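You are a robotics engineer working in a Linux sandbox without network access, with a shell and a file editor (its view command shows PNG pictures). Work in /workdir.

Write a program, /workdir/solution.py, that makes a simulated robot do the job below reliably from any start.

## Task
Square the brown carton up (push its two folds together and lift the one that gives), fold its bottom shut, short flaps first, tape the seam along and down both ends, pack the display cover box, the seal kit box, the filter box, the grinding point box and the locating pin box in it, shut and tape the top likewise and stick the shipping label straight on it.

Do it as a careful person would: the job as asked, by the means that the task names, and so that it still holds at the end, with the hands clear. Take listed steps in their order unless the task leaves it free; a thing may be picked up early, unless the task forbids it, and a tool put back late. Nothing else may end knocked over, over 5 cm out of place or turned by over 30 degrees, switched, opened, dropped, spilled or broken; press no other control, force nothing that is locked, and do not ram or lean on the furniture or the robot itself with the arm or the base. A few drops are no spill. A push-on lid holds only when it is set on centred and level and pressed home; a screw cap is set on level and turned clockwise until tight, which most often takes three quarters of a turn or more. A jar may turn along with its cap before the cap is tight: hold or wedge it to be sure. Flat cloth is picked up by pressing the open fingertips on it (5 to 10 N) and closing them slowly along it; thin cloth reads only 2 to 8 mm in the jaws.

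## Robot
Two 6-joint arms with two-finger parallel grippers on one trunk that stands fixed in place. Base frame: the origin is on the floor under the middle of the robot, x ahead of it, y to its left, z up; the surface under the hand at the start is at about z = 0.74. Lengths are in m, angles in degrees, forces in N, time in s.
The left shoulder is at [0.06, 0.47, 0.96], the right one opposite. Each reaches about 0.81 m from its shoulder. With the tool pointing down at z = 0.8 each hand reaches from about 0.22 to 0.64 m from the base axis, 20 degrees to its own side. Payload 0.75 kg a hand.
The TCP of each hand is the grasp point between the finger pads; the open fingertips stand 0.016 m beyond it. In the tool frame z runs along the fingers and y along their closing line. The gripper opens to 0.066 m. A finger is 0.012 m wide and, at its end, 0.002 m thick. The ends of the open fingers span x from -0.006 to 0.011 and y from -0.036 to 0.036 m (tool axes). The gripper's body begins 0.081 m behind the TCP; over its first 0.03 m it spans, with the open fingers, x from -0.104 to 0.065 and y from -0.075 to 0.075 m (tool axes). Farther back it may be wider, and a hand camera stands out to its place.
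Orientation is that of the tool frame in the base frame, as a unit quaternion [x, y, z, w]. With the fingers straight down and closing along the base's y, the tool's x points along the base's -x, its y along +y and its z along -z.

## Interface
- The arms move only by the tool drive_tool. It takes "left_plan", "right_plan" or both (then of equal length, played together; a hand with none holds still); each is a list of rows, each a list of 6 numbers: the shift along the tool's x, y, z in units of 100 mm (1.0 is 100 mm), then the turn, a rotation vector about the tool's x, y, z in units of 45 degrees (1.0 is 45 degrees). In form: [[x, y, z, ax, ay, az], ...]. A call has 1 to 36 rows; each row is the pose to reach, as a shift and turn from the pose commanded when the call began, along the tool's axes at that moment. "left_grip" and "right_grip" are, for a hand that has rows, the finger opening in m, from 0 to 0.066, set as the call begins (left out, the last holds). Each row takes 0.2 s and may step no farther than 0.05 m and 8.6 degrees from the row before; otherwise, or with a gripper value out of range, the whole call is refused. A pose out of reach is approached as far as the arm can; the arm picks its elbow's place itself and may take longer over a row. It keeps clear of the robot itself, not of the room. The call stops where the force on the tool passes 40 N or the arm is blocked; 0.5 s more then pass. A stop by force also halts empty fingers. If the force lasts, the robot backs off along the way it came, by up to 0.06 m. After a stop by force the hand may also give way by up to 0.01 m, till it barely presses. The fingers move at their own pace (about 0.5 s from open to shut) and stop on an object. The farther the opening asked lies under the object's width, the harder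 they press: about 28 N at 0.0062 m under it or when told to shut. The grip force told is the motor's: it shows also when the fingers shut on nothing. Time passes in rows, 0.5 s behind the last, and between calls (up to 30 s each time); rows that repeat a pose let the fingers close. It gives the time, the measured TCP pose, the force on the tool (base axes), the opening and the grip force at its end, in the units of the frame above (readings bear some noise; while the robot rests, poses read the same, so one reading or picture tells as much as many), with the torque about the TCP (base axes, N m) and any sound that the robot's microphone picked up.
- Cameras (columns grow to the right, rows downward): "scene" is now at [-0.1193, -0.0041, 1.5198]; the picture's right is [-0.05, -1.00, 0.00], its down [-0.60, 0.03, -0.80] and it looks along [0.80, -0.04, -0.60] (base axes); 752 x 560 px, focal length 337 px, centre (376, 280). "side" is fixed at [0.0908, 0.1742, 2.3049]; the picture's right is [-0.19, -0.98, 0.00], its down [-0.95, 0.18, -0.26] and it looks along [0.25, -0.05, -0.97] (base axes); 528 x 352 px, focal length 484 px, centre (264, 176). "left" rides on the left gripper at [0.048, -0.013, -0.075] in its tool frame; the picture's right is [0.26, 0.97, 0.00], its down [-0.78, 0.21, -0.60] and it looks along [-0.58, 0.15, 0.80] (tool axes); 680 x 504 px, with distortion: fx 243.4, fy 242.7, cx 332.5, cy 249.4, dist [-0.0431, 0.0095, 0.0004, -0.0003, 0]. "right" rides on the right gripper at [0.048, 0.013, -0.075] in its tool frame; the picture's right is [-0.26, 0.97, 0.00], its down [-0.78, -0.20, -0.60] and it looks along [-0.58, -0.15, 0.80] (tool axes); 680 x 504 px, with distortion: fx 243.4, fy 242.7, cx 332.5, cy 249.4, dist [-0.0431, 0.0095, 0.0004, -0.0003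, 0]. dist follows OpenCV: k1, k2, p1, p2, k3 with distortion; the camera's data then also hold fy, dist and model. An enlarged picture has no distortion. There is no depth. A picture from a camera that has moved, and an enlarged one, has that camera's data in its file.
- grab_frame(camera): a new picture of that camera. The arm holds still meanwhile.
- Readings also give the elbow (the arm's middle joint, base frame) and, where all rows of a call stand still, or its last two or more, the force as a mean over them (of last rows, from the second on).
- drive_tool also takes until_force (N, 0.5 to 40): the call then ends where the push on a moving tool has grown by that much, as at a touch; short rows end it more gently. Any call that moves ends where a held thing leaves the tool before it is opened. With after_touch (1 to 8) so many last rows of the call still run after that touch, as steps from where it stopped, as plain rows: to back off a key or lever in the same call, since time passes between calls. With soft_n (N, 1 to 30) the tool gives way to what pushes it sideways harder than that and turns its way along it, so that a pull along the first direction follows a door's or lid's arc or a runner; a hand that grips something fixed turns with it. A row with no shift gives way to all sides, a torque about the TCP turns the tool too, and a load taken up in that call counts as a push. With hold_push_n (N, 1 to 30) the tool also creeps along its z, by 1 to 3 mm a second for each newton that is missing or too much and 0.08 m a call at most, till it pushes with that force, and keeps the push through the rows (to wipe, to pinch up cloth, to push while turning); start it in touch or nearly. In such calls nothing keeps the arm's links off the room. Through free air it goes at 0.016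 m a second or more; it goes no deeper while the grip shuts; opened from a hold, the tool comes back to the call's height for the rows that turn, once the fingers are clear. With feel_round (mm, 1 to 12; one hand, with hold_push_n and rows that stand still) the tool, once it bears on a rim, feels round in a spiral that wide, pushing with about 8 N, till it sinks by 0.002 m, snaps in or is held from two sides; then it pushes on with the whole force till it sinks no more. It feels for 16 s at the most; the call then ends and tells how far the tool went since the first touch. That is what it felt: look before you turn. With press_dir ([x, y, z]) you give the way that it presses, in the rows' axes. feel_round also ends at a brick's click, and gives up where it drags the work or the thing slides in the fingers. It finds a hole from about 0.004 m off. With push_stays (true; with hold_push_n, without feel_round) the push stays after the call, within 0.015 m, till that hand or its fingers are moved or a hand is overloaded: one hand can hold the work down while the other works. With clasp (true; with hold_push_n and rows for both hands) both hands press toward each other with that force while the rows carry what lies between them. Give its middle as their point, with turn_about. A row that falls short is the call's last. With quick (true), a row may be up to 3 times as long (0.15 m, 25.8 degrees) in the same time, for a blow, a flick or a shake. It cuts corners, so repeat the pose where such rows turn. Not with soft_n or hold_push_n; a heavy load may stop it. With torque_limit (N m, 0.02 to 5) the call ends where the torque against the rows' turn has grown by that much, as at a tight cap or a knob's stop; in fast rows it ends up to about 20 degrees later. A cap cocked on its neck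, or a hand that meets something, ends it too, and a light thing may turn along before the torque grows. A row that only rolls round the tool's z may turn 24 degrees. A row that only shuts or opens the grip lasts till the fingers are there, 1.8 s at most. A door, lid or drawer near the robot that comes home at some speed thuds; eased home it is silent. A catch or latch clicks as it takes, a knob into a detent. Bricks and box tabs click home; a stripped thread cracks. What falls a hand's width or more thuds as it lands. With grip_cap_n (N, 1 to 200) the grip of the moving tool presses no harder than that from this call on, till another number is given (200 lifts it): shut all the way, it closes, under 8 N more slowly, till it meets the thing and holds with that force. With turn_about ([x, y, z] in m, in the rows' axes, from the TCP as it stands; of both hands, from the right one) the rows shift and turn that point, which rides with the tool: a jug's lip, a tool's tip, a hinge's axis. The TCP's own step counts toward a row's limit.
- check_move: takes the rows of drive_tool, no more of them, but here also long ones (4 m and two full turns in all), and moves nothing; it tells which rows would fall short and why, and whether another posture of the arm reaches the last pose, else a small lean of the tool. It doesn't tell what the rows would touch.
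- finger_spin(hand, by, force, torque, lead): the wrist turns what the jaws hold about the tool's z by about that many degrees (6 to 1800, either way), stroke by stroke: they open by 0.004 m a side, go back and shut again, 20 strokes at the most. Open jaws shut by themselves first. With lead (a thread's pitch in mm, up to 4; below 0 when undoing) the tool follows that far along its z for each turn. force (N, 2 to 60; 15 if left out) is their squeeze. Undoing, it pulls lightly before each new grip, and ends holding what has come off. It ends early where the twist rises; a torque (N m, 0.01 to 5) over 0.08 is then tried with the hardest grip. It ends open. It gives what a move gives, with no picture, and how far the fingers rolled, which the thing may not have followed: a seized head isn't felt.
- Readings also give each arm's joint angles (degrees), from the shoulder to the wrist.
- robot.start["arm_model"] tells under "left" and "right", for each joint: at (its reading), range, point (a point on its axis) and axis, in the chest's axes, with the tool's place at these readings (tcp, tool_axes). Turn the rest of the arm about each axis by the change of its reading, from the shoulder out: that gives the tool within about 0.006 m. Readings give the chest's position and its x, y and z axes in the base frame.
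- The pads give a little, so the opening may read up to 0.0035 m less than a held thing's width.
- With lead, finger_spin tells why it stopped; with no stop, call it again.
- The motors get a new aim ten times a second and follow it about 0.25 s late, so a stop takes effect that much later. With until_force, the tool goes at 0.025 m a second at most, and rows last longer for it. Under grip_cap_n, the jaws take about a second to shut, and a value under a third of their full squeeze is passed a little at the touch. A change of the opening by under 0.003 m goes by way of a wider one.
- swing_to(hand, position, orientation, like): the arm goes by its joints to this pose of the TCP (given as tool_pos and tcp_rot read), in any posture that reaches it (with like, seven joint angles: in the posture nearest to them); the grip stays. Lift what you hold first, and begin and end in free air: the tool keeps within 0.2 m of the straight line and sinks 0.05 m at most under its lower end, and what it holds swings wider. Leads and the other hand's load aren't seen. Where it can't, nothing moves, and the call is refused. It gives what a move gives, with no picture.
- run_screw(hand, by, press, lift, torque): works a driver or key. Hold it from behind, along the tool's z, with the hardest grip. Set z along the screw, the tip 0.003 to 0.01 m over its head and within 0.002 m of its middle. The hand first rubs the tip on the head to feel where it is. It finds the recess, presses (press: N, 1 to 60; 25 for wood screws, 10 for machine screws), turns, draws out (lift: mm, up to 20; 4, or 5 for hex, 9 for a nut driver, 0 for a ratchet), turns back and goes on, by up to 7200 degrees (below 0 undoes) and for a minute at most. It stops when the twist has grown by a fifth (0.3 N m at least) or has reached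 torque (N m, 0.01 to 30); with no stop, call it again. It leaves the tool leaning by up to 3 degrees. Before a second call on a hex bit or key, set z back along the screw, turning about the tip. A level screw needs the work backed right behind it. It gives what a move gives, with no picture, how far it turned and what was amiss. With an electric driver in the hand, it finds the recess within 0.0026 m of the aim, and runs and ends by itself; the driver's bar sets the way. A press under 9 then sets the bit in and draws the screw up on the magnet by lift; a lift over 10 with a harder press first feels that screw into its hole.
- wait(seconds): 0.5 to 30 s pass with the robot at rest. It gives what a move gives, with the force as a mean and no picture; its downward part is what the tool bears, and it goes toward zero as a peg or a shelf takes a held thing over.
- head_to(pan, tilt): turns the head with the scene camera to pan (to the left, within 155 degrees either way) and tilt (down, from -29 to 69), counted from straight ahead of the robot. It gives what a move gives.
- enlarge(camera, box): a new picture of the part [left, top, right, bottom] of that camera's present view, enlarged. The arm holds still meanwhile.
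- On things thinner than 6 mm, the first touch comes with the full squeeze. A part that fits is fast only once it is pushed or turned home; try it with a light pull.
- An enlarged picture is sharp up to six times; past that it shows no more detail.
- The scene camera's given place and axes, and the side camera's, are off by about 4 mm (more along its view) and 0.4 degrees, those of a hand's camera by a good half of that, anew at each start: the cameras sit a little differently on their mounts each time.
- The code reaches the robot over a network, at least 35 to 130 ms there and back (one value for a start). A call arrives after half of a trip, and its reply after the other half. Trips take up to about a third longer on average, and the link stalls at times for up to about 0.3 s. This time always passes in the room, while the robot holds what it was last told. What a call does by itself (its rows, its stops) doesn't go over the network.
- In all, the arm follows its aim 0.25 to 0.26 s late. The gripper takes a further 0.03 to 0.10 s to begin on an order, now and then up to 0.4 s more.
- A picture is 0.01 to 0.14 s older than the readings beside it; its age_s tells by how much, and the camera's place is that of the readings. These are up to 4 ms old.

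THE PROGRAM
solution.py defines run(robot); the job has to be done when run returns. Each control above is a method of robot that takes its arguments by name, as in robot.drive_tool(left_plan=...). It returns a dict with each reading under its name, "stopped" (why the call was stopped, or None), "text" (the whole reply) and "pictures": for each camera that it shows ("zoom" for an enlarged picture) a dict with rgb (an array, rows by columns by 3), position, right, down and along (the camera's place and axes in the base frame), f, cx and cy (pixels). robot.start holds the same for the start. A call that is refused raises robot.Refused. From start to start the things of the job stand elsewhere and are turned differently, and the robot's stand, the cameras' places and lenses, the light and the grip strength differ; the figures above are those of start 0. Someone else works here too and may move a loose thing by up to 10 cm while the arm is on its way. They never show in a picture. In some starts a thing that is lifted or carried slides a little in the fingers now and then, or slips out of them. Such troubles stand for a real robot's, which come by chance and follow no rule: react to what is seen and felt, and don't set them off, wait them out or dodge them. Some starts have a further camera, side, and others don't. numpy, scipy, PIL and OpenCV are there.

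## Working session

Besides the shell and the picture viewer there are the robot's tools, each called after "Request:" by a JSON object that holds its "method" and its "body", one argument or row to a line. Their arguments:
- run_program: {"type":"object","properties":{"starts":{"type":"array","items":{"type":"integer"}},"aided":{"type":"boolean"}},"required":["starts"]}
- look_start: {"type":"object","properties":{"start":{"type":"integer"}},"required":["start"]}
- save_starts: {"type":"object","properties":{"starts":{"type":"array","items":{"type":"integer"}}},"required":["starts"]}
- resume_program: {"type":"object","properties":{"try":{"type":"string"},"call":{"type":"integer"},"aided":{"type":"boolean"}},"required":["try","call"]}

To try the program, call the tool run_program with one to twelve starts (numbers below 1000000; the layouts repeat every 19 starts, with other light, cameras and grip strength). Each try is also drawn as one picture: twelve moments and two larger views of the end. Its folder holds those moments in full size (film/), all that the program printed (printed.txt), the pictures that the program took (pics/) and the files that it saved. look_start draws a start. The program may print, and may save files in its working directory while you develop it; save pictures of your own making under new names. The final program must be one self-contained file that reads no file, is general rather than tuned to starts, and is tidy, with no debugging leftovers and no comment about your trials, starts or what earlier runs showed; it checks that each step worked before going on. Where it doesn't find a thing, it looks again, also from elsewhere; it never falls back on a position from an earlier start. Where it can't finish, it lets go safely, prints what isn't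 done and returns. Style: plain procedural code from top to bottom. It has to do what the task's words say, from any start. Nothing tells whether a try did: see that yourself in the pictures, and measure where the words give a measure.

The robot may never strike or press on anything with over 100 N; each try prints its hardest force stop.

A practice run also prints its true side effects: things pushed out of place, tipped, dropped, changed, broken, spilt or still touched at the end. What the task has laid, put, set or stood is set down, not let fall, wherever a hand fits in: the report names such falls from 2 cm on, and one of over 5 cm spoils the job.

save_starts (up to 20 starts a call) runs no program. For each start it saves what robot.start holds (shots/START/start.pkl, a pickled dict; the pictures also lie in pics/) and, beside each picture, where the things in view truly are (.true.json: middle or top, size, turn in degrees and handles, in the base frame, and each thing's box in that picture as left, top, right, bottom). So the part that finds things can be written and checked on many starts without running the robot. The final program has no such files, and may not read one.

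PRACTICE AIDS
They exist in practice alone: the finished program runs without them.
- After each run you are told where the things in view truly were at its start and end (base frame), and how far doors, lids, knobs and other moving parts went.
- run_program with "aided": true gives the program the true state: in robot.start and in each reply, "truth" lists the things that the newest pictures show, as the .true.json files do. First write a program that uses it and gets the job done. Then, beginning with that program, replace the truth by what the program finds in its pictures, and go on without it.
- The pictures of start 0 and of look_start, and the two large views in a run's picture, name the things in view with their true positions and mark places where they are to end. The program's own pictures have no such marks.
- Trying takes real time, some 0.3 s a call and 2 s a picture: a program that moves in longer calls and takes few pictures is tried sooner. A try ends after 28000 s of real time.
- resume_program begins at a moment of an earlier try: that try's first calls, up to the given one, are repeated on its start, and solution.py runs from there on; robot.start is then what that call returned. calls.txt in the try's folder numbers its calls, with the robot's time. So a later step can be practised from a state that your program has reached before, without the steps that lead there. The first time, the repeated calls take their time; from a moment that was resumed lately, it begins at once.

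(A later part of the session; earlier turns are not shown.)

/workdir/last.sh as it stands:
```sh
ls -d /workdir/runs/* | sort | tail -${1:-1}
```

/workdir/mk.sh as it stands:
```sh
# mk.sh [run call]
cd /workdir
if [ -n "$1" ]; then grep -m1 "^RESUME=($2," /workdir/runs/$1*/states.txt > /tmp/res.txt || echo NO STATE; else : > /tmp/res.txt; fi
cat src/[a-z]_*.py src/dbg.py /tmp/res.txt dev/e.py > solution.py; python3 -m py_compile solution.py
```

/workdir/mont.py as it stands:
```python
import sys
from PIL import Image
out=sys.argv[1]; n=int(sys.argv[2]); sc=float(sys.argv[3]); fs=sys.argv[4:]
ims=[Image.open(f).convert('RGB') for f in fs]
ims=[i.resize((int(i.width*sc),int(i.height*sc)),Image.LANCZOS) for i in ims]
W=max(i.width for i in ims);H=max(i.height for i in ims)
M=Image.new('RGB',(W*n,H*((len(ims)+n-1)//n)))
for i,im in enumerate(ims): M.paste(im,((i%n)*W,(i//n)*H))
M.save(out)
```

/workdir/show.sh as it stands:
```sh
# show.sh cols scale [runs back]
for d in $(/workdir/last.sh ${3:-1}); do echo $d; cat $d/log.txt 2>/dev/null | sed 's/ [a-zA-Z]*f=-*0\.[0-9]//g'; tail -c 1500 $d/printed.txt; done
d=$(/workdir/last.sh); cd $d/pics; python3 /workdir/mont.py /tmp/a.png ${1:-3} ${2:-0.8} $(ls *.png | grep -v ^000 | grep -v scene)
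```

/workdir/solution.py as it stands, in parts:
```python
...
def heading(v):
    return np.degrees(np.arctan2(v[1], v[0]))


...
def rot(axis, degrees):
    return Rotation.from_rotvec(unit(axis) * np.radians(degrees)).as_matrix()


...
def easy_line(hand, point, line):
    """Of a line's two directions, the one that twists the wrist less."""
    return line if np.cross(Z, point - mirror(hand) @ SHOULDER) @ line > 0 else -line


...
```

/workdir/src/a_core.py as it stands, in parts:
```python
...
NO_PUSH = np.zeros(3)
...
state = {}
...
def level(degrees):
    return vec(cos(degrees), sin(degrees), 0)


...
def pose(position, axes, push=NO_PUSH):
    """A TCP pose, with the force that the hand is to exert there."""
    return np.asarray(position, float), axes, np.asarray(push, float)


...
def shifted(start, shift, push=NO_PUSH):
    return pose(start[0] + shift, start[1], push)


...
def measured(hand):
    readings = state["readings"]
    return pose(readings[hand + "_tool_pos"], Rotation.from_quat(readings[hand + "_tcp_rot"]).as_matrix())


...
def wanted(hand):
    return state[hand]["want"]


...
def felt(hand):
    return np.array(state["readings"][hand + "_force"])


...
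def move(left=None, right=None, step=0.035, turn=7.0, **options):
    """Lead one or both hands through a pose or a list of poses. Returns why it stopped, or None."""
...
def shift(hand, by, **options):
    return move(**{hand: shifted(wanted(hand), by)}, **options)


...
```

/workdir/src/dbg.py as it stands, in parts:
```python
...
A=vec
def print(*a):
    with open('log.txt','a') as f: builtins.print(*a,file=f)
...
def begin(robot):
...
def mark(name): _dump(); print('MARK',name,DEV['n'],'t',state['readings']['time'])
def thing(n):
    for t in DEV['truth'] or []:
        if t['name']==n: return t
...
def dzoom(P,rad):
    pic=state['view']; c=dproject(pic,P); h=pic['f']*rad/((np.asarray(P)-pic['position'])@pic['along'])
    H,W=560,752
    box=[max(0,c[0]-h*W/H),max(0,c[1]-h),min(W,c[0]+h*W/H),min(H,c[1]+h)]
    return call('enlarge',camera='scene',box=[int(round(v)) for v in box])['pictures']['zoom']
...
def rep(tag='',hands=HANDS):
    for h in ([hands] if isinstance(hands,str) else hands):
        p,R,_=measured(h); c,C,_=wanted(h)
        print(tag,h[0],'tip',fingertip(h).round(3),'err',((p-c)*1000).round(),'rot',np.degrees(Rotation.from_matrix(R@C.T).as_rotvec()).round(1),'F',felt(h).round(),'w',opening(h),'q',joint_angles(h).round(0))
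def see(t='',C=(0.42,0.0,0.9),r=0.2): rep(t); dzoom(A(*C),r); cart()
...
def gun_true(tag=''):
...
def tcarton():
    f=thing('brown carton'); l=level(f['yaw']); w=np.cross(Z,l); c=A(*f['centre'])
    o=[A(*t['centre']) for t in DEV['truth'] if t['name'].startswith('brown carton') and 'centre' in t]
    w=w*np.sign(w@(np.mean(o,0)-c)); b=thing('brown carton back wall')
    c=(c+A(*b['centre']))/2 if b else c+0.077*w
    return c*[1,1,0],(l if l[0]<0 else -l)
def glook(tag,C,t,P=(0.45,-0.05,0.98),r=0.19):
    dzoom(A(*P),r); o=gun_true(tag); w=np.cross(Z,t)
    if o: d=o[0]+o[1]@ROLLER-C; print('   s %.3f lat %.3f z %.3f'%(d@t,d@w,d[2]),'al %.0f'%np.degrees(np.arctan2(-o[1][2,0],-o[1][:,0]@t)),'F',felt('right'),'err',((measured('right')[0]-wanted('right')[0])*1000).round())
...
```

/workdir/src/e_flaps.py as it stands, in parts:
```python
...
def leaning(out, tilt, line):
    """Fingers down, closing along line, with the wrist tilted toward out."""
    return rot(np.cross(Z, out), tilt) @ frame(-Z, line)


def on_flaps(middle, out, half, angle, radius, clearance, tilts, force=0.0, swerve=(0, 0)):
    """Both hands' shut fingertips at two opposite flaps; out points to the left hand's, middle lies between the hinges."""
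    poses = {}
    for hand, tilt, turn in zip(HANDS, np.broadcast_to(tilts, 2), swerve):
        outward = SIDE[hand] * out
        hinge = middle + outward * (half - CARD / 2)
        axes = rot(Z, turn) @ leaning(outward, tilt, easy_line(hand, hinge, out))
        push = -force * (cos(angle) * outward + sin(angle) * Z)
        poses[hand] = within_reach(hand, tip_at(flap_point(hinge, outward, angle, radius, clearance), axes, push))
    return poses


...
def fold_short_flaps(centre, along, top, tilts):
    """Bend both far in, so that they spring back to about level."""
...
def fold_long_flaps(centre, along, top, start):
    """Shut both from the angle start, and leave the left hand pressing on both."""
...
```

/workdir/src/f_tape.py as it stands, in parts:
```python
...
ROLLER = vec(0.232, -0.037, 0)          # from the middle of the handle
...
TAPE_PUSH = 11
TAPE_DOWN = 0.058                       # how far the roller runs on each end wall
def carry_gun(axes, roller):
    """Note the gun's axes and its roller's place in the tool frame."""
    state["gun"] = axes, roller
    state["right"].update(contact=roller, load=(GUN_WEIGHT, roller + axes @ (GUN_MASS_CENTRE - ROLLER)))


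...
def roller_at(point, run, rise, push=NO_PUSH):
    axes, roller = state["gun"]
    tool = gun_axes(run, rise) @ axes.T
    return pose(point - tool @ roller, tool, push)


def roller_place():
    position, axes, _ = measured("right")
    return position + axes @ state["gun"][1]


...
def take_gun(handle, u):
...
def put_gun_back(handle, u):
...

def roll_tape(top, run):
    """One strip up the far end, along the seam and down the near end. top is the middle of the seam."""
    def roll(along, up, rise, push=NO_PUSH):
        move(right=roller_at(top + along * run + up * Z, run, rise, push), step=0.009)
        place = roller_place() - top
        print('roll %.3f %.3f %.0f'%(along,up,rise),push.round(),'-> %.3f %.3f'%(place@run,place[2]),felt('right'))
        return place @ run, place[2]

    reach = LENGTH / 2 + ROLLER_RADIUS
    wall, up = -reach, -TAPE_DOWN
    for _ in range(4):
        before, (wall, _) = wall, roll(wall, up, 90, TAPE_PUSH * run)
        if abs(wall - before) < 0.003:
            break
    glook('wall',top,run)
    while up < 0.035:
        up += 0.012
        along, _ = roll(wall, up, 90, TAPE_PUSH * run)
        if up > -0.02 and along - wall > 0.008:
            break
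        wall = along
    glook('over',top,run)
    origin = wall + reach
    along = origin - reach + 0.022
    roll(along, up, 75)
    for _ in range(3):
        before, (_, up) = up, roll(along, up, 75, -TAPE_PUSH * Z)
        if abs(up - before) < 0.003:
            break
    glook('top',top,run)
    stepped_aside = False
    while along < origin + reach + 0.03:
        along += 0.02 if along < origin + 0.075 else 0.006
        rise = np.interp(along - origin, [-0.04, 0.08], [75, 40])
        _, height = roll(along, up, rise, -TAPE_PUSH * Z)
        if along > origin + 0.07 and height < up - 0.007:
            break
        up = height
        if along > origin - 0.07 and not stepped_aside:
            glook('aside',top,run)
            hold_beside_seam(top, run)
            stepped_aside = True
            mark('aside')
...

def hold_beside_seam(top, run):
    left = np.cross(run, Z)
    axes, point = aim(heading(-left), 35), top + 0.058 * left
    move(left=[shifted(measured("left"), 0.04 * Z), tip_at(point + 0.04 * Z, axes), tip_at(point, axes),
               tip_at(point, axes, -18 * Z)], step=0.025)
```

View /workdir/start0/pics/000_scene.png

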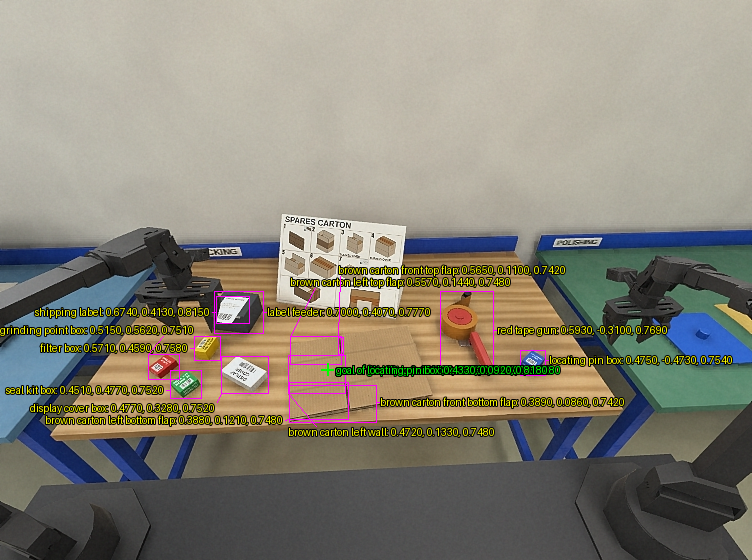

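```bash
cd /workdir; python3 - <<'E'
s=open('src/e_flaps.py').read()
s=s.replace("axes = rot(Z, turn) @ leaning(outward, tilt, easy_line(hand, hinge, out))","way = rot(Z, turn) @ outward\n        axes = leaning(way, tilt, easy_line(hand, hinge, way))")
open('src/e_flaps.py','w').write(s)
E
cat > dev/e.py <<'E'
def run(robot):
    begin(robot); V=(0.4,0.0,0.87); see('',V)
    C,t=tcarton(); along=-t; print(C,along,heading(along))
    fold_short_flaps(C,along,0.843,(35,15)); see('short',V); mark('short')
    C,t=tcarton(); along=-t
    fold_long_flaps(C,along,0.843,-60); see('long',V); mark('long')
E
sed -i 's/def see(t=.., *C=(0.42,0.0,0.9),r=0.2)/def see(t="",C=(0.42,0.0,0.87),r=0.2)/' src/dbg.py
./mk.sh 045 253; cat runs/040_start2/solution.py | sed -n '/^def run/,$p'; cat runs/041_start2/solution.py | sed -n '/^def run/,$p'
```

```text
def run(robot):
    begin(robot); C=A(0.3975,-0.038,0.919); t=-level(-15)
    def roll(s,z,al,F=NO_PUSH,step=0.009):
        move(right=roller_at(C+s*t+z*Z,t,al,F),step=step); p=roller_place()-C
        print('roll %.3f %.3f %.0f'%(s,z,al),'F %.0f %.0f'%(F@t,F[2]),'-> %.3f %.3f'%(p@t,p[2]),felt('right')); return p@t,p[2]
    roll(-0.15,-0.058,90); glook('pre',C,t)
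    roll(-0.120,-0.058,90,9*t); glook('wall',C,t)
    s0,_=roll(-0.120,-0.02,90,9*t); glook('up',C,t)
    z=-0.02
    while z<0.02:
        z+=0.004; s,h=roll(-0.120,z,90,9*t)
        if s-s0>0.012: break
    glook('over',C,t); mark('over')
    s,h=roll(-0.085,h,75,-11*Z); glook('top',C,t)
    for s in (-0.06,-0.04):
        _,h=roll(s,h,75,-11*Z)
    hold_beside_seam(C-0.03*t,t); glook('aside',C,t); mark('aside')
    for s in (-0.01,0.02,0.05,0.075,0.095):
        _,h=roll(s,h,75,-11*Z)
    glook('end',C,t,(0.33,-0.03,0.95)); rep('','right'); mark('end')
    for al in (60,45,30):
        _,h=roll(0.095,h,al,-8*Z); glook('tilt',C,t,(0.33,-0.03,0.95)); rep('','right')
    for i in range(2): _,h=roll(0.095,h,30,-8*Z)
    glook('tilt',C,t,(0.33,-0.03,0.95)); mark('tilt')
def run(robot):
    begin(robot); C=A(0.3975,-0.038,0.919); t=-level(-15); V=(0.31,-0.03,0.92)
    def roll(s,z,al,F=NO_PUSH,step=0.009):
        move(right=roller_at(C+s*t+z*Z,t,al,F),step=step); p=roller_place()-C
        print('roll %.3f %.3f %.0f'%(s,z,al),'F %.0f %.0f'%(F@t,F[2]),'-> %.3f %.3f'%(p@t,p[2]),felt('right')); return p@t,p[2]
    roll(0.108,-0.006,30,-5*Z); roll(0.120,-0.006,30,-2*Z); glook('edge',C,t,V,0.15)
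    roll(0.135,-0.012,30); roll(0.125,-0.02,30); glook('out',C,t,V,0.15)
    roll(0.116,-0.02,30,-8*t); glook('wall',C,t,V,0.15)
    roll(0.116,-0.045,30,-8*t); glook('wall',C,t,V,0.15); rep('','right')
    roll(0.116,-0.065,30,-8*t); glook('down',C,t,V,0.15); rep('','right'); mark('down')
    for al in (40,50,60,70):
        roll(0.116,-0.06,al,-5*t); glook('cut',C,t,V,0.15)
    roll(0.16,-0.06,70); glook('off',C,t,V,0.15)
    roll(0.17,0.05,70); glook('off',C,t,V,0.15)
    put_gun_back(A(0.4,-0.309,0.769),level(10)); shift('left',0.1*Z+0.1*Y); see('',(0.4,-0.1,0.85),0.2); gun_true(); mark('taped')
    swing('right',pose(A(0.60,-0.15,0.93),aim(150,75))); call('grab_frame',camera='right')
```

Request:
{"method": "resume_program", "body": {
  "try": "045_start2",
  "call": 253,
  "aided": true
}}

```text
start 2: the program ran to its end; ended at 389 s after 26 calls; force stops 0; side effects: pk carton back top is still touched; pk carton front top is still touched; picture: runs/047_start2/film.png
truly, at the start (base frame, m): brown carton middle [0.465, 0.125, 0.742], turned -90.0 degrees; display cover box middle [0.344, 0.31, 0.752], turned -98.0 degrees; brown carton inside top [0.42, 0.125, 0.818], turned -90.0 degrees; seal kit box middle [0.67, 0.221, 0.752], turned -18.0 degrees; filter box middle [0.489, 0.428, 0.758], turned -147.0 degrees; grinding point box middle [0.357, 0.568, 0.751], turned 152.0 degrees; locating pin box middle [0.484, -0.443, 0.754], turned -180.0 degrees; shipping label middle [0.6, 0.37, 0.815], turned -90.0 degrees; brown carton back bottom flap middle [0.376, -0.025, 0.751], turned to 0.0 degrees (shut 90.0, open 0.0); brown carton back wall middle [0.465, -0.025, 0.751], turned to 178.0 degrees (shut 90.0, open 0.0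); brown carton front bottom flap middle [0.376, 0.125, 0.742], turned to 0.0 degrees (shut 90.0, open 0.0); brown carton left bottom flap middle [0.38, 0.16, 0.748], turned to 0.0 degrees (shut 90.0, open 0.0); brown carton left wall middle [0.465, 0.16, 0.748], turned to 2.0 degrees (shut 90.0, open 0.0); brown carton back top flap middle [0.554, -0.025, 0.751], turned to 0.0 degrees (shut 90.0, open 0.0); label feeder middle [0.626, 0.37, 0.777], turned -90.0 degrees; brown carton front top flap middle [0.554, 0.125, 0.742], turned to 0.0 degrees (shut 90.0, open 0.0)
truly, at the end (base frame, m): brown carton middle [0.357, -0.046, 0.792], turned 149.0 degrees; display cover box middle [0.4, 0.016, 0.755], turned 58.0 degrees; brown carton inside top [0.398, 0.02, 0.748], turned 149.0 degrees; seal kit box middle [0.462, -0.002, 0.76], turned -33.0 degrees; filter box middle [0.4, 0.061, 0.785], turned -121.0 degrees; grinding point box middle [0.35, 0.068, 0.758], turned 55.0 degrees; locating pin box middle [0.378, 0.003, 0.781], turned 155.0 degrees; shipping label middle [0.6, 0.37, 0.815], turned -90.0 degrees; brown carton right top flap middle [0.336, 0.056, 0.837], turned to 93.0 degrees (shut 90.0, open 0.0); brown carton right wall middle [0.304, 0.077, 0.792], turned to 91.4 degrees (shut 90.0, open 0.0); brown carton back top flap middle [0.421, 0.051, 0.846], turned to 86.0 degrees (shut 90.0, open 0.0); brown carton front top flap middle [0.377, -0.013, 0.843], turned to 90.5 degrees (shut 90.0, open 0.0); brown carton right bottom flap middle [0.336, 0.056, 0.745], turned to 89.7 degrees (shut 90.0, open 0.0); brown carton back wall middle [0.441, 0.083, 0.792], turned to 88.6 degrees (shut 90.0, open 0.0); brown carton back bottom flap middle [0.421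, 0.051, 0.742], turned to 90.0 degrees (shut 90.0, open 0.0); brown carton front bottom flap middle [0.377, -0.013, 0.742], turned to 90.0 degrees (shut 90.0, open 0.0)
truly, parts that move: brown carton back bottom flap turns from 90 (shut) to 0 (open) degrees: 0 at the start, 0 to 90 on the way, 90 at the end; brown carton back wall turns from 90 (shut) to 0 (open) degrees: 178 at the start, 88.6 to 178 on the way, 88.6 at the end; brown carton front bottom flap turns from 90 (shut) to 0 (open) degrees: 0 at the start, 0 to 90.1 on the way, 90 at the end; brown carton left bottom flap turns from 90 (shut) to 0 (open) degrees: 0 at the start, 0 to 89.8 on the way, 89.7 at the end; brown carton left wall turns from 90 (shut) to 0 (open) degrees: 2 at the start, 2 to 91.4 on the way, 91.4 at the end; brown carton back top flap turns from 90 (shut) to 0 (open) degrees: 0 at the start, -65 to 90.3 on the way, 86 at the end; brown carton front top flap turns from 90 (shut) to 0 (open) degrees: 0 at the start, -66.6 to 90.5 on the way, 90.5 at the end; brown carton right top flap turns from 90 (shut) to 0 (open) degrees: -0 at the start, -0 to 147.5 on the way, 93 at the end
```

```bash
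cd /workdir; ./show.sh 3 0.6
```

```text
/workdir/runs/047_start2
 l tip [0.349 0.351 0.984] err [-1.  1. -0.] rot [ 0.2 -0.2  0.1] F [ 2. -0. -0.] w 0.053 q [ 22.  -8. 110.  -0.  77.  23.]
 r tip [ 0.35  -0.349  0.984] err [ 0.  1. -0.] rot [0.2 0.2 0. ] F [5. 3. 1.] w 0.0482 q [ 22.  -7. 110.   0.  78.  22.]
 C=([0.354, -0.052, 0.792], 148.0, 90) Ftf=-66.6 btf=-65.0 bw=88.6 ltf=-1.4 rw=91.4
[0.397 0.012 0.   ] [ 0.848  -0.5299 -0.    ] -32.0
40 l tip [0.324 0.056 0.882] err [-3.  0. -2.] rot [ 0.2  0.1 -0.2] F [-7.  8.  3.] w 0.0 q [ 65.  16. 107. -31.  33. -35.]
40 r tip [ 0.48  -0.043  0.886] err [ 13. -11.   2.] rot [-0.1 -0.8 -1.5] F [ -3. -10.   3.] w 0.0 q [ 42.  47.  48.  11.  74. -16.]
 C=([0.354, -0.052, 0.792], 148.0, 90) Ftf=-66.6 btf=-65.0 lbf=89.8 ltf=21.3 lw=91.4 rbf=89.8 rtf=32.2 rw=91.4
80 l tip [0.342 0.044 0.854] err [ 0. -2.  0.] rot [-0.1 -0.2 -0.2] F [-5.  5.  4.] w 0.0 q [ 62.  24.  99. -21.  36. -46.]
80 r tip [ 0.441 -0.017  0.848] err [-11.   6.  -6.] rot [-0.6  1.   1. ] F [-5. -9.  2.] w 0.0 q [ 46.  50.  48.  10.  74. -14.]
 C=([0.354, -0.051, 0.792], 148.0, 90) Ftf=-66.5 bw=88.6 lbf=89.8 ltf=87.7 lw=91.4 rbf=89.8 rtf=73.8 rw=91.4
155 l tip [0.327 0.061 0.801] err [7. 1. 0.] rot [-0.4 -0.6  0.4] F [ 3. -2.  5.] w 0.0 q [ 59.  32.  92.  -5.  48. -60.]
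155 r tip [ 0.465 -0.029  0.801] err [-9.  7.  0.] rot [0.  0.2 1. ] F [4. 6. 1.] w 0.0 q [ 45.  54.  50.   9.  68. -16.]
 C=([0.353, -0.051, 0.792], 148.0, 90) bbf=90.0 bw=88.6 lbf=89.8 ltf=145.8 lw=91.4 rbf=89.8 rtf=147.4 rw=91.4
short l tip [0.342 0.05  0.963] err [ 2.  2. -0.] rot [0.1 0.1 0.3] F [ 1.  0. -4.] w 0.0 q [ 62.  14.  92. -17.  51. -52.]
short r tip [ 0.449 -0.02   0.962] err [-4.  4. -1.] rot [-0.2  0.2  0.6] F [ 2.  3. -2.] w 0.0 q [ 46.  40.  48.  10.  77. -12.]
 C=([0.353, -0.051, 0.792], 148.0, 90) Ftf=-66.5 btf=-65.0 bw=88.6 lbf=89.7 ltf=89.6 lw=91.4 rtf=89.5 rw=91.4
MARK short 269 t 372.9
pre l tip [0.484 0.155 0.827] err [-0.  1. -1.] rot [-0.1  0.1  0.3] F [ 1. -1.  2.] w 0.0 q [ 20.  44.  76.  49.  70. -24.]
pre r tip [ 0.308 -0.127  0.829] err [0. 1. 1.] rot [ 0.2 -0.1  0. ] F [0. 1. 1.] w 0.0 q [ 35.  19. 125.  76.  40. -36.]
 C=([0.353, -0.051, 0.792], 148.0, 90) Fbf=90.0 Ftf=-66.5 bbf=90.0 btf=-65.0 bw=88.6 ltf=89.6 rbf=89.7 rtf=89.5
90 l tip [0.412 0.038 0.842] err [ 1.  2. -5.] rot [0.3 0.4 0.5] F [-0.  1.  9.] w 0.0 q [ 36.  41.  79.  52.  60. -13.]
90 r tip [ 0.382 -0.011  0.851] err [ 1. -1.  5.] rot [0.4 0.2 0. ] F [-4. -8. 17.] w 0.0 q [42. 34. 92. 60. 43. -8.]
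 C=([0.357, -0.046, 0.792], 148.0, 90) Fbf=90.0 Ftf=90.3 bbf=90.0 btf=90.3 bw=88.6 ltf=90.2 lw=91.4 rtf=90.2
long l tip [0.344 0.059 0.85 ] err [11.  6.  4.] rot [-0.2 -0.8  1.5] F [ 1.  7. 19.] w 0.0655 q [ 52.  18. 117.  60.  10. -71.]
long r tip [ 0.383 -0.111  0.945] err [ 1. -1. -1.] rot [ 0.2 -0.2  0.2] F [ 6.  4. -2.] w 0.0 q [ 31.  15. 102.  52.  55.  -6.]
 C=([0.357, -0.046, 0.792], 149.0, 90) Fbf=90.0 Ftf=90.5 bbf=90.0 btf=86.0 bw=88.6 rbf=89.7 rtf=93.0 rw=91.4
MARK long 279 t 389.2
```

View /tmp/a.png

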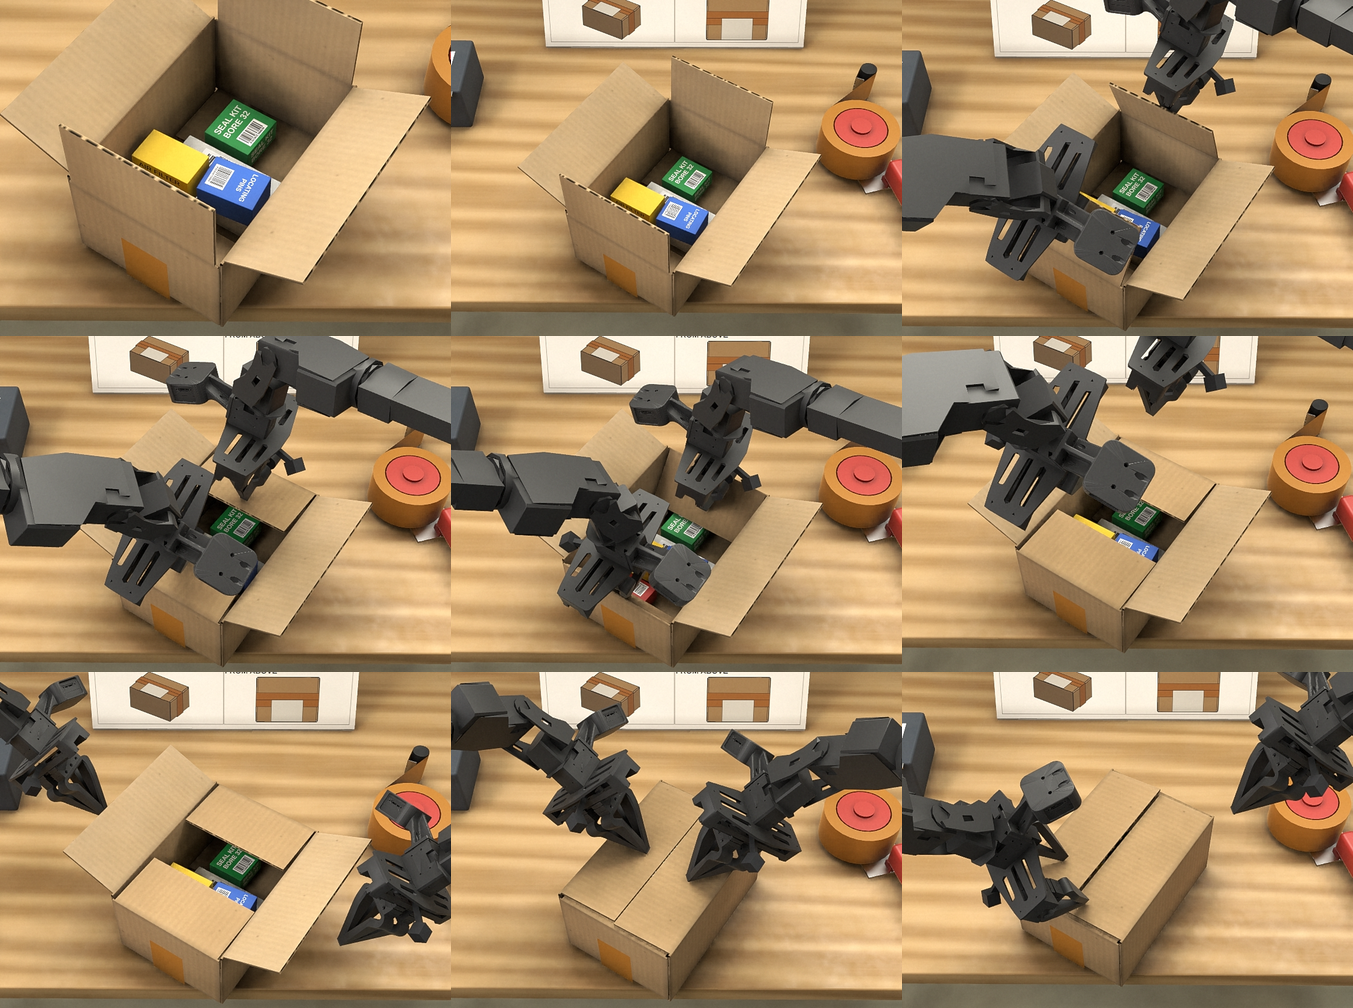

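```bash
cd /workdir; cat runs/039_start2/solution.py | sed -n '/^def run/,$p'; cat runs/039_start2/log.txt | head -30; cat runs/040_start2/log.txt runs/041_start2/log.txt
```

```text
def run(robot):
    begin(robot)
    u=level(10); Hh=A(0.4,-0.309,0.769)
    take_gun(Hh,u); see('',(0.45,-0.15,0.95),0.3); gun_true(); C,t=tcarton(); C=C+0.919*Z
    p,R,_=wanted('right'); T=roller_at(C-0.16*t-0.055*Z,t,90)
    move(right=[pose(p+0.05*Z,rot(Z,-100)@R),shifted(T,-0.13*Y),T],step=0.03); glook('pre',C,t)
    h,G=gun_true(); p,R,_=measured('right'); carry_gun(R.T@G,R.T@(h+G@ROLLER-p)); print(state['gun'])
    move(right=roller_at(C-0.15*t-0.058*Z,t,90)); mark('pre')
    roll_tape(C,t)
    put_gun_back(Hh,u); shift('left',0.1*Z+0.1*Y); see('',(0.4,-0.1,0.85),0.25); gun_true(); mark('taped')
 l tip [ 0.328 -0.013  0.923] err [-0. -0.  0.] rot [0. 0. 0.] F [ 0.  2. 11.] w 0.0655 q [ 63.  19.  98. -12.  27.  17.]
 r tip [ 0.443 -0.303  0.967] err [-1. -1. -1.] rot [-0.3  0.3 -0.1] F [ 4.  0. -5.] w 0.0218 q [  24.   13.   88.   -0.   79. -166.]
 C=([0.38, -0.113, 0.866], -15.0, 90) Fbf=90.3 bbf=88.3 bw=88.6 lbf=90.1 ltf=-0.0 lw=91.4 rbf=90.4
 roller [ 0.582 -0.307  0.84 ] u [ 0.63  0.14 -0.76] yaw 12.0 tilt 48 gam 40.8 g [ 0.037 -0.002 -0.011] pry 2.0 w 0.0218
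pre roller [ 0.565 -0.077  0.847] u [ 0.09  0.   -1.  ] yaw -11.0 tilt 90 gam 43.6 g [ 0.031  0.003 -0.007] pry 5.1 w 0.0218
   s -0.172 lat -0.006 z -0.072 al 85 F [-9.7 -4.6 -6.8] err [-3.  4. -1.]
 roller [ 0.565 -0.077  0.847] u [ 0.09  0.   -1.  ] yaw -11.0 tilt 90 gam 43.6 g [ 0.031  0.003 -0.007] pry 5.1 w 0.0218
(array([[ 0.6857, -0.0608,  0.7253],
       [-0.0883, -0.9961, -0.    ],
       [ 0.7225, -0.0641, -0.6884]]), array([0.1452, 0.0217, 0.1424]))
MARK pre 99 t 134.8
roll -0.126 -0.058 90 [-11.   3.  -0.] -> -0.096 -0.057 [18.5  6.  -0.5]
roll -0.096 -0.058 90 [-11.   3.  -0.] -> -0.083 -0.058 [21.2  6.1 -1.9]
roll -0.083 -0.058 90 [-11.   3.  -0.] -> -0.075 -0.056 [21.1  3.9 -0.7]
roll -0.075 -0.058 90 [-11.   3.  -0.] -> -0.072 -0.055 [21.8  3.4 -0.5]
wall roller [ 0.506 -0.066  0.858] u [ 0.17 -0.05 -0.98] yaw -31.0 tilt 84 gam 45.2 g [ 0.03   0.003 -0.006] pry 16.5 w 0.0252
   s -0.112 lat -0.001 z -0.061 al 80 F [21.8  3.4 -0.5] err [ 1. -1.  2.]
roll -0.072 -0.046 90 [-11.   3.  -0.] -> -0.068 -0.047 [10.7 -3.5 -9.3]
   106 heard: rip
roll -0.068 -0.034 90 [-11.   3.  -0.] -> -0.064 -0.037 [ 11.9  -2.4 -11. ]
roll -0.064 -0.022 90 [-11.   3.  -0.] -> -0.061 -0.028 [13.4 -2.3 -9.2]
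   108 heard: rip
roll -0.061 -0.010 90 [-11.   3.  -0.] -> -0.057 -0.013 [ 4.6 -7.3 -9.9]
roll -0.057 0.002 90 [-11.   3.  -0.] -> -0.053 -0.003 [ 9.2 -4.4 -9.3]
   110 heard: rip
roll -0.053 0.014 90 [-11.   3.  -0.] -> -0.006 0.020 [-6.5 -4.  -7. ]
over roller [ 0.389 -0.043  0.939] u [-0.13 -0.09 -0.99] yaw -141.0 tilt 83 gam 50.2 g [ 0.027  0.01  -0.003] pry 3.2 w 0.0216
   s 0.007 lat 0.007 z 0.020 al 96 F [-6.5 -4.  -7. ] err [-27.  22.   2.]
   112 heard: snap, rip
roll -0.031 0.014 75 [0. 0. 0.] -> -0.029 0.016 [8.  7.8 0.2]
roll -0.150 -0.058 90 F 0 0 -> -0.152 -0.058 [15.7  7.8 -0.1]
pre roller [ 0.545 -0.08   0.859] u [ 0.02  0.05 -1.  ] yaw 80.0 tilt 92 gam 43.7 g [ 0.03   0.002 -0.007] pry 5.4 w 0.0221
   s -0.153 lat 0.002 z -0.060 al 90 F [15.7  7.8 -0.1] err [ 2. -2. -1.]
roll -0.120 -0.058 90 F 9 -0 -> -0.100 -0.058 [18.6  4.8 -1.8]
wall roller [ 0.519 -0.061  0.855] u [ 0.1   0.04 -0.99] yaw 12.0 tilt 92 gam 43.6 g [ 0.029  0.005 -0.007] pry 12.3 w 0.023
   s -0.124 lat -0.010 z -0.064 al 85 F [18.6  4.8 -1.8] err [-10.  10.  -1.]
   104 heard: rip
roll -0.120 -0.020 90 F 9 -0 -> -0.097 -0.020 [-7.3 -8.9 -9.7]
up roller [ 0.518 -0.06   0.892] u [ 0.09  0.04 -0.99] yaw 11.0 tilt 92 gam 43.6 g [ 0.029  0.003 -0.007] pry 12.2 w 0.023
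   s -0.122 lat -0.010 z -0.027 al 85 F [-7.3 -8.9 -9.7] err [-11.  12.  -2.]
roll -0.120 -0.016 90 F 9 -0 -> -0.097 -0.016 [-7.6 -8.3 -9.8]
roll -0.120 -0.012 90 F 9 -0 -> -0.097 -0.014 [-0.2 -4.6 -7.1]
   108 heard: rip
roll -0.120 -0.008 90 F 9 -0 -> -0.096 -0.007 [ -7.4  -7.6 -10.1]
roll -0.120 -0.004 90 F 9 -0 -> -0.096 -0.003 [-7.  -8.6 -8.5]
roll -0.120 0.000 90 F 9 -0 -> -0.096 0.000 [-4.4 -7.9 -9.3]
roll -0.120 0.004 90 F 9 -0 -> -0.095 0.005 [-1.8 -6.5 -7.6]
   112 heard: rip
roll -0.120 0.008 90 F 9 -0 -> -0.092 0.014 [ 0.9 -2.3 -2.4]
roll -0.120 0.012 90 F 9 -0 -> -0.065 0.019 [ 8.   5.  -1.6]
over roller [ 0.466 -0.04   0.934] u [-0.05  0.06 -1.  ] yaw 136.0 tilt 93 gam 44.4 g [ 0.027  0.002 -0.008] pry 5.1 w 0.0216
   s -0.066 lat -0.016 z 0.015 al 94 F [ 8.   5.  -1.6] err [-36.  30.   4.]
MARK over 114 t 145.8
   115 heard: rip
roll -0.085 0.019 75 F 0 -11 -> -0.080 0.013 [7.  5.4 5. ]
top roller [ 0.475 -0.059  0.933] u [ 0.26 -0.02 -0.97] yaw -9.0 tilt 90 gam 43.2 g [ 0.032  0.003 -0.009] pry 5.5 w 0.0216
   s -0.081 lat 0.001 z 0.014 al 75 F [7.  5.4 5. ] err [-2.  2. -5.]
   117 heard: rip
roll -0.060 0.013 75 F 0 -11 -> -0.065 0.013 [7.2 4.  6.3]
   118 heard: rip
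roll -0.040 0.013 75 F 0 -11 -> -0.045 0.012 [5.7 4.  7.4]
aside roller [ 0.439 -0.054  0.933] u [ 0.28 -0.03 -0.96] yaw -8.0 tilt 91 gam 43.7 g [ 0.034  0.003 -0.008] pry 5.5 w 0.0216
   s -0.045 lat 0.005 z 0.014 al 74 F [5.2 3.6 6. ] err [ 1. -4. -1.]
MARK aside 120 t 154.6
   121 heard: rip
roll -0.010 0.012 75 F 0 -11 -> -0.015 0.012 [6.2 4.  6.3]
   122 heard: rip
roll 0.020 0.012 75 F 0 -11 -> 0.015 0.011 [5.2 3.7 7.1]
   123 heard: rip
roll 0.050 0.011 75 F 0 -11 -> 0.045 0.010 [5.  5.3 6.3]
   124 heard: rip
roll 0.075 0.010 75 F 0 -11 -> 0.071 0.010 [3.4 4.7 6.1]
   125 heard: rip
roll 0.095 0.010 75 F 0 -11 -> 0.090 0.010 [3.7 3.9 7.2]
end roller [ 0.312 -0.014  0.932] u [ 0.28 -0.01 -0.96] yaw -5.0 tilt 92 gam 42.4 g [ 0.035  0.002 -0.008] pry 5.6 w 0.0216
   s 0.089 lat -0.001 z 0.013 al 74 F [3.7 3.9 7.2] err [ 2. -3. -0.]
 r tip [ 0.299 -0.005  1.122] err [ 2. -3. -0.] rot [-0.3 -0.4 -0.1] F [4. 4. 7.] w 0.0216 q [ 62.   1.  87.   3.  44. -18.]
MARK end 126 t 161.2
   127 heard: rip
roll 0.095 0.010 60 F 0 -8 -> 0.103 0.004 [1.6 3.4 0.8]
tilt roller [ 0.3   -0.012  0.932] u [ 0.49 -0.07 -0.87] yaw -9.0 tilt 91 gam 42.2 g [ 0.039  0.001 -0.007] pry 6.3 w 0.0216
   s 0.101 lat 0.000 z 0.013 al 60 F [1.6 3.4 0.8] err [-3. -2. -4.]
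 r tip [0.245 0.008 1.108] err [-3. -2. -4.] rot [-0.2  1.6 -0.3] F [2. 3. 1.] w 0.0216 q [ 76.  -1.  94. -28.  42.   6.]
roll 0.095 0.004 45 F 0 -8 -> 0.097 -0.002 [0.4 1.  3.6]
tilt roller [ 0.303 -0.008  0.932] u [ 0.71 -0.13 -0.69] yaw -11.0 tilt 90 gam 41.8 g [ 0.044 -0.    -0.006] pry 6.7 w 0.0216
   s 0.099 lat -0.005 z 0.013 al 44 F [0.4 1.  3.6] err [ 0. -1. -4.]
 r tip [0.206 0.023 1.08 ] err [ 0. -1. -4.] rot [-0.1  0.8 -0.6] F [0. 1. 4.] w 0.0216 q [ 89.   3.  98. -57.  48.  28.]
roll 0.095 -0.002 30 F 0 -8 -> 0.095 -0.006 [0.7 0.5 3.7]
tilt roller [ 0.299 -0.006  0.929] u [ 0.86 -0.18 -0.48] yaw -13.0 tilt 90 gam 41.9 g [ 0.047 -0.002 -0.004] pry 6.7 w 0.0216
   s 0.103 lat -0.006 z 0.010 al 29 F [0.7 0.5 3.7] err [ 1. -1. -3.]
 r tip [0.17  0.034 1.043] err [ 1. -1. -3.] rot [ 0.1  0.4 -0.6] F [1. 0. 4.] w 0.0216 q [ 98.  12. 101. -77.  58.  42.]
roll 0.095 -0.006 30 F 0 -8 -> 0.096 -0.008 [-1.2  1.2  4.8]
roll 0.095 -0.008 30 F 0 -8 -> 0.097 -0.009 [-0.5  2.   4.6]
tilt roller [ 0.299 -0.006  0.929] u [ 0.87 -0.18 -0.46] yaw -13.0 tilt 90 gam 42.6 g [ 0.048 -0.002 -0.004] pry 7.5 w 0.0218
   s 0.104 lat -0.006 z 0.010 al 28 F [-0.5  2.   4.6] err [-2.  0. -1.]
MARK tilt 135 t 168.7
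roll 0.108 -0.006 30 F 0 -5 -> 0.109 -0.009 [ 1.  -6.  -1.5]
roll 0.120 -0.006 30 F 0 -2 -> 0.122 -0.011 [ 1.8 -7.1 -4.5]
edge roller [0.269 0.    0.921] u [ 0.84 -0.18 -0.5 ] yaw -13.0 tilt 90 gam 42.3 g [ 0.048 -0.002 -0.005] pry 5.1 w 0.0216
   s 0.134 lat -0.004 z 0.002 al 30 F [ 1.8 -7.1 -4.5] err [-1. -1. -4.]
roll 0.135 -0.012 30 F 0 0 -> 0.136 -0.012 [ 1.8 -7.  -3.5]
roll 0.125 -0.020 30 F 0 0 -> 0.126 -0.021 [-1.   6.5 -4.5]
out roller [0.266 0.003 0.91 ] u [ 0.85 -0.18 -0.5 ] yaw -13.0 tilt 90 gam 42.7 g [ 0.047 -0.001 -0.005] pry 5.1 w 0.0216
   s 0.138 lat -0.005 z -0.009 al 30 F [-1.   6.5 -4.5] err [-1.  1. -0.]
   142 heard: rip
roll 0.116 -0.020 30 F -8 0 -> 0.107 -0.017 [-7.1  8.1 -5.2]
wall roller [ 0.272 -0.007  0.902] u [ 0.8  -0.21 -0.56] yaw -15.0 tilt 91 gam 44.4 g [ 0.048 -0.001 -0.005] pry 0.3 w 0.0228
   s 0.130 lat 0.002 z -0.017 al 34 F [-7.1  8.1 -5.2] err [ 7. -1.  1.]
   144 heard: rip
roll 0.116 -0.045 30 F -8 0 -> 0.104 -0.041 [-5.2  1.2 -1.1]
wall roller [ 0.269 -0.011  0.875] u [ 0.79 -0.23 -0.57] yaw -17.0 tilt 91 gam 45.5 g [ 0.049 -0.    -0.005] pry -1.0 w 0.0228
   s 0.131 lat 0.007 z -0.044 al 35 F [-5.2  1.2 -1.1] err [10. -2.  1.]
 r tip [0.159 0.038 1.004] err [10. -2.  1.] rot [-0.7 -0.9 -0.8] F [-5.  1. -1.] w 0.0228 q [100.  16. 103. -80.  59.  48.]
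roll 0.116 -0.065 30 F -8 0 -> 0.103 -0.060 [-5.4  1.3 -1.3]
down roller [ 0.269 -0.01   0.855] u [ 0.79 -0.23 -0.57] yaw -17.0 tilt 91 gam 45.4 g [ 0.049  0.001 -0.005] pry -1.0 w 0.0228
   s 0.131 lat 0.006 z -0.064 al 35 F [-5.4  1.3 -1.3] err [11. -2.  2.]
 r tip [0.16  0.038 0.985] err [11. -2.  2.] rot [-0.7 -1.  -0.9] F [-5.  1. -1.] w 0.0228 q [100.  18. 104. -82.  59.  52.]
MARK down 147 t 176.2
roll 0.116 -0.060 40 F -5 0 -> 0.104 -0.055 [-3.   6.4 -6.4]
cut roller [ 0.27  -0.013  0.862] u [ 0.68 -0.21 -0.7 ] yaw -17.0 tilt 90 gam 46.5 g [ 0.046  0.001 -0.005] pry -0.7 w 0.0228
   s 0.130 lat 0.009 z -0.057 al 44 F [-3.   6.4 -6.4] err [ 8. -2.  1.]
   150 heard: snap
roll 0.116 -0.060 50 F -5 0 -> 0.108 -0.056 [-3.1  1.5 -8.6]
cut roller [ 0.267 -0.012  0.864] u [ 0.56 -0.16 -0.81] yaw -16.0 tilt 90 gam 46.5 g [ 0.043  0.002 -0.006] pry -0.4 w 0.0228
   s 0.133 lat 0.009 z -0.055 al 54 F [-3.1  1.5 -8.6] err [ 3. -2.  2.]
roll 0.116 -0.060 60 F -5 0 -> 0.114 -0.050 [-4.9  2.6 -5.5]
cut roller [ 0.264 -0.009  0.871] u [ 0.42 -0.11 -0.9 ] yaw -15.0 tilt 90 gam 47.2 g [ 0.04   0.003 -0.006] pry -0.2 w 0.0228
   s 0.136 lat 0.007 z -0.048 al 64 F [-4.9  2.6 -5.5] err [-1.  1.  9.]
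roll 0.116 -0.060 70 F -5 0 -> 0.120 -0.044 [-8.1  2.4 -3. ]
cut roller [ 0.258 -0.008  0.877] u [ 0.25 -0.06 -0.97] yaw -13.0 tilt 90 gam 48.4 g [ 0.037  0.004 -0.007] pry -0.7 w 0.0228
   s 0.143 lat 0.007 z -0.042 al 75 F [-8.1  2.4 -3. ] err [-6.  4. 16.]
roll 0.160 -0.060 70 F 0 0 -> 0.162 -0.052 [ 0.8 -0.4 -3.7]
off roller [0.233 0.011 0.872] u [ 0.31  0.01 -0.95] yaw -2.0 tilt 93 gam 42.2 g [ 0.037  0.003 -0.007] pry 2.7 w 0.0221
   s 0.172 lat -0.005 z -0.047 al 72 F [ 0.8 -0.4 -3.7] err [-2. -2.  8.]
roll 0.170 0.050 70 F 0 0 -> 0.171 0.051 [-1.2 -6.6 -8.4]
off roller [0.225 0.009 0.974] u [ 0.3  -0.02 -0.95] yaw -5.0 tilt 92 gam 42.8 g [ 0.036  0.    -0.009] pry 2.6 w 0.0221
   s 0.179 lat -0.001 z 0.055 al 73 F [-1.2 -6.6 -8.4] err [-0. -0.  1.]
 l tip [0.443 0.11  1.018] err [ 1. -0. -1.] rot [-0.1 -0.1  0.1] F [ 7. -3. -2.] w 0.0655 q [ 24.  24.  79.  57.  75. -96.]
 r tip [ 0.444 -0.301  0.9  ] err [-0. -0.  2.] rot [-0.2 -0.  -0.2] F [ 1. -0. -3.] w 0.0547 q [  24.   16.   96.   -0.   67. -166.]
 C=([0.38, -0.112, 0.866], -15.0, 90) Fbf=90.2 Ftf=1.1 bbf=90.3 bw=88.6 lbf=90.0 rbf=90.4 rw=91.4
 roller [ 0.643 -0.284  0.769] u [0.96 0.28 0.  ] yaw 16.0 tilt 0 gam 90.1 g [0.036 0.    0.147] pry 6.2 w 0.0547
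MARK taped 165 t 201.7
```

```bash
cd /workdir; python3 - <<'E'
s=open('src/f_tape.py').read()
a=s.index('def roll_tape'); b=s.index('def hold_beside_seam')
new='''def roll_tape(top, run):
    """One strip up the far end, along the seam and down the near end. top is the middle of the seam."""
    def roll(along, up, rise, push=NO_PUSH):
        move(right=roller_at(top + along * run + up * Z, run, rise, push), step=0.009)
        place = roller_place() - top
        print('roll %.3f %.3f %.0f'%(along,up,rise),'F %.0f %.0f'%(push@run,push[2]),'-> %.3f %.3f'%(place@run,place[2]),felt('right'))
        return place @ run, place[2]

    roll(-0.15, -TAPE_DOWN, 90)
    roll(-0.12, -TAPE_DOWN, 90, 9 * run); glook('wall',top,run)
    wall, _ = roll(-0.12, -0.02, 90, 9 * run)
    for up in np.arange(-0.016, 0.03, 0.004):
        along, height = roll(-0.12, up, 90, 9 * run)
        if along - wall > 0.012:
            break
    glook('over',top,run)
    for along in (-0.085, -0.06, -0.04):
        _, height = roll(along, height, 75, -TAPE_PUSH * Z)
    hold_beside_seam(top - 0.03 * run, run); glook('aside',top,run); mark('aside')
    for along in (-0.01, 0.02, 0.05, 0.075, 0.095):
        _, height = roll(along, height, 75, -TAPE_PUSH * Z)
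    for rise in (60, 45, 30):
        _, height = roll(0.095, height, rise, -8 * Z)
    glook('tilt',top,run); rep(); mark('tilt')
    for along, up, push in ((0.108, -0.006, -5 * Z), (0.12, -0.006, -2 * Z), (0.135, -0.012, NO_PUSH), (0.125, -0.02, NO_PUSH),
                            (0.116, -0.02, -8 * run), (0.116, -0.045, -8 * run), (0.116, -0.065, -8 * run)):
        roll(along, up, 30, push)
    glook('down',top,run); rep(); mark('down')
    for rise in (40, 50, 60):
        roll(0.116, -0.06, rise, -5 * run)
    roll(0.16, -0.055, 60)
    roll(0.17, 0.05, 60)


'''
open('src/f_tape.py','w').write(s[:a]+new+s[b:])
s=open('src/dbg.py').read()
s=s.replace("def glook(tag,C,t,P=(0.45,-0.05,0.98),r=0.19):\n    dzoom(A(*P),r);","def glook(tag,C,t,P=None,r=0.19):\n    dzoom(roller_place()*0.7+0.3*C+0.04*Z,r);")
open('src/dbg.py','w').write(s)
E
cat > dev/e.py <<'E'
def run(robot):
    begin(robot); see('',(0.45,-0.15,0.85),0.3)
    g=thing('red tape gun'); Hh=A(*g['handles'][0]); u=level(g['yaw']); print(g)
    C,t=tcarton(); C=C+0.843*Z; print(C,t)
    take_gun(Hh,u); gun_true()
    p,R,_=wanted('right'); T=roller_at(C-0.17*t-0.045*Z,t,90)
    move(right=[pose(p+0.05*Z,rot(Z,-100)@R),shifted(T,-0.1*Y+0.05*Z),T],step=0.03); glook('pre',C,t)
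    h,G=gun_true(); p,R,_=measured('right'); carry_gun(R.T@G,R.T@(h+G@ROLLER-p)); print(state['gun']); mark('pre')
    roll_tape(C,t)
    put_gun_back(Hh,u); shift('left',0.1*Z+0.1*Y); see('',(0.4,-0.1,0.85),0.2); gun_true(); mark('taped')
E
./mk.sh 047 279
```

```text
(no output)
```

Request:
{"method": "resume_program", "body": {
  "try": "047_start2",
  "call": 279,
  "aided": true
}}

```text
start 2: the program crashed; ended at 389 s after 1 calls; force stops 0; side effects: pk carton back top is still touched; pk carton front top is still touched; picture: runs/048_start2/film.png
truly, at the start (base frame, m): brown carton middle [0.465, 0.125, 0.742], turned -90.0 degrees; display cover box middle [0.344, 0.31, 0.752], turned -98.0 degrees; brown carton inside top [0.42, 0.125, 0.818], turned -90.0 degrees; seal kit box middle [0.67, 0.221, 0.752], turned -18.0 degrees; filter box middle [0.489, 0.428, 0.758], turned -147.0 degrees; grinding point box middle [0.357, 0.568, 0.751], turned 152.0 degrees; locating pin box middle [0.484, -0.443, 0.754], turned -180.0 degrees; shipping label middle [0.6, 0.37, 0.815], turned -90.0 degrees; brown carton back bottom flap middle [0.376, -0.025, 0.751], turned to 0.0 degrees (shut 90.0, open 0.0); brown carton back wall middle [0.465, -0.025, 0.751], turned to 178.0 degrees (shut 90.0, open 0.0); brown carton front bottom flap middle [0.376, 0.125, 0.742], turned to 0.0 degrees (shut 90.0, open 0.0); brown carton left bottom flap middle [0.38, 0.16, 0.748], turned to 0.0 degrees (shut 90.0, open 0.0); brown carton left wall middle [0.465, 0.16, 0.748], turned to 2.0 degrees (shut 90.0, open 0.0); brown carton back top flap middle [0.554, -0.025, 0.751], turned to 0.0 degrees (shut 90.0, open 0.0); label feeder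 middle [0.626, 0.37, 0.777], turned -90.0 degrees; brown carton front top flap middle [0.554, 0.125, 0.742], turned to 0.0 degrees (shut 90.0, open 0.0)
truly, at the end (base frame, m): brown carton middle [0.357, -0.046, 0.792], turned 149.0 degrees; display cover box middle [0.4, 0.016, 0.755], turned 58.0 degrees; brown carton inside top [0.398, 0.02, 0.748], turned 149.0 degrees; seal kit box middle [0.462, -0.002, 0.76], turned -33.0 degrees; filter box middle [0.4, 0.061, 0.785], turned -121.0 degrees; grinding point box middle [0.35, 0.068, 0.758], turned 55.0 degrees; locating pin box middle [0.378, 0.003, 0.781], turned 155.0 degrees; shipping label middle [0.6, 0.37, 0.815], turned -90.0 degrees; brown carton right top flap middle [0.336, 0.056, 0.837], turned to 93.0 degrees (shut 90.0, open 0.0); brown carton right wall middle [0.304, 0.077, 0.792], turned to 91.4 degrees (shut 90.0, open 0.0); brown carton back top flap middle [0.421, 0.051, 0.846], turned to 86.0 degrees (shut 90.0, open 0.0); brown carton front top flap middle [0.377, -0.013, 0.843], turned to 90.5 degrees (shut 90.0, open 0.0); brown carton right bottom flap middle [0.336, 0.056, 0.745], turned to 89.7 degrees (shut 90.0, open 0.0); brown carton back wall middle [0.441, 0.083, 0.792], turned to 88.6 degrees (shut 90.0, open 0.0); brown carton back bottom flap middle [0.421, 0.051, 0.742], turned to 90.0 degrees (shut 90.0, open 0.0); brown carton front bottom flap middle [0.377, -0.013, 0.742], turned to 90.0 degrees (shut 90.0, open 0.0)
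truly, parts that move: brown carton back bottom flap turns from 90 (shut) to 0 (open) degrees: 0 at the start, 0 to 90 on the way, 90 at the end; brown carton back wall turns from 90 (shut) to 0 (open) degrees: 178 at the start, 88.6 to 178 on the way, 88.6 at the end; brown carton front bottom flap turns from 90 (shut) to 0 (open) degrees: 0 at the start, 0 to 90.1 on the way, 90 at the end; brown carton left bottom flap turns from 90 (shut) to 0 (open) degrees: 0 at the start, 0 to 89.8 on the way, 89.7 at the end; brown carton left wall turns from 90 (shut) to 0 (open) degrees: 2 at the start, 2 to 91.4 on the way, 91.4 at the end; brown carton back top flap turns from 90 (shut) to 0 (open) degrees: 0 at the start, -65 to 90.3 on the way, 86 at the end; brown carton front top flap turns from 90 (shut) to 0 (open) degrees: 0 at the start, -66.6 to 90.5 on the way, 90.5 at the end; brown carton right top flap turns from 90 (shut) to 0 (open) degrees: -0 at the start, -0 to 147.5 on the way, 93 at the end
Traceback (most recent call last):
  File "solution.py", line 781, in run
    g=thing('red tape gun'); Hh=A(*g['handles'][0]); u=level(g['yaw']); print(g)
                                   ~^^^^^^^^^^^
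TypeError: 'NoneType' object is not subscriptable
```

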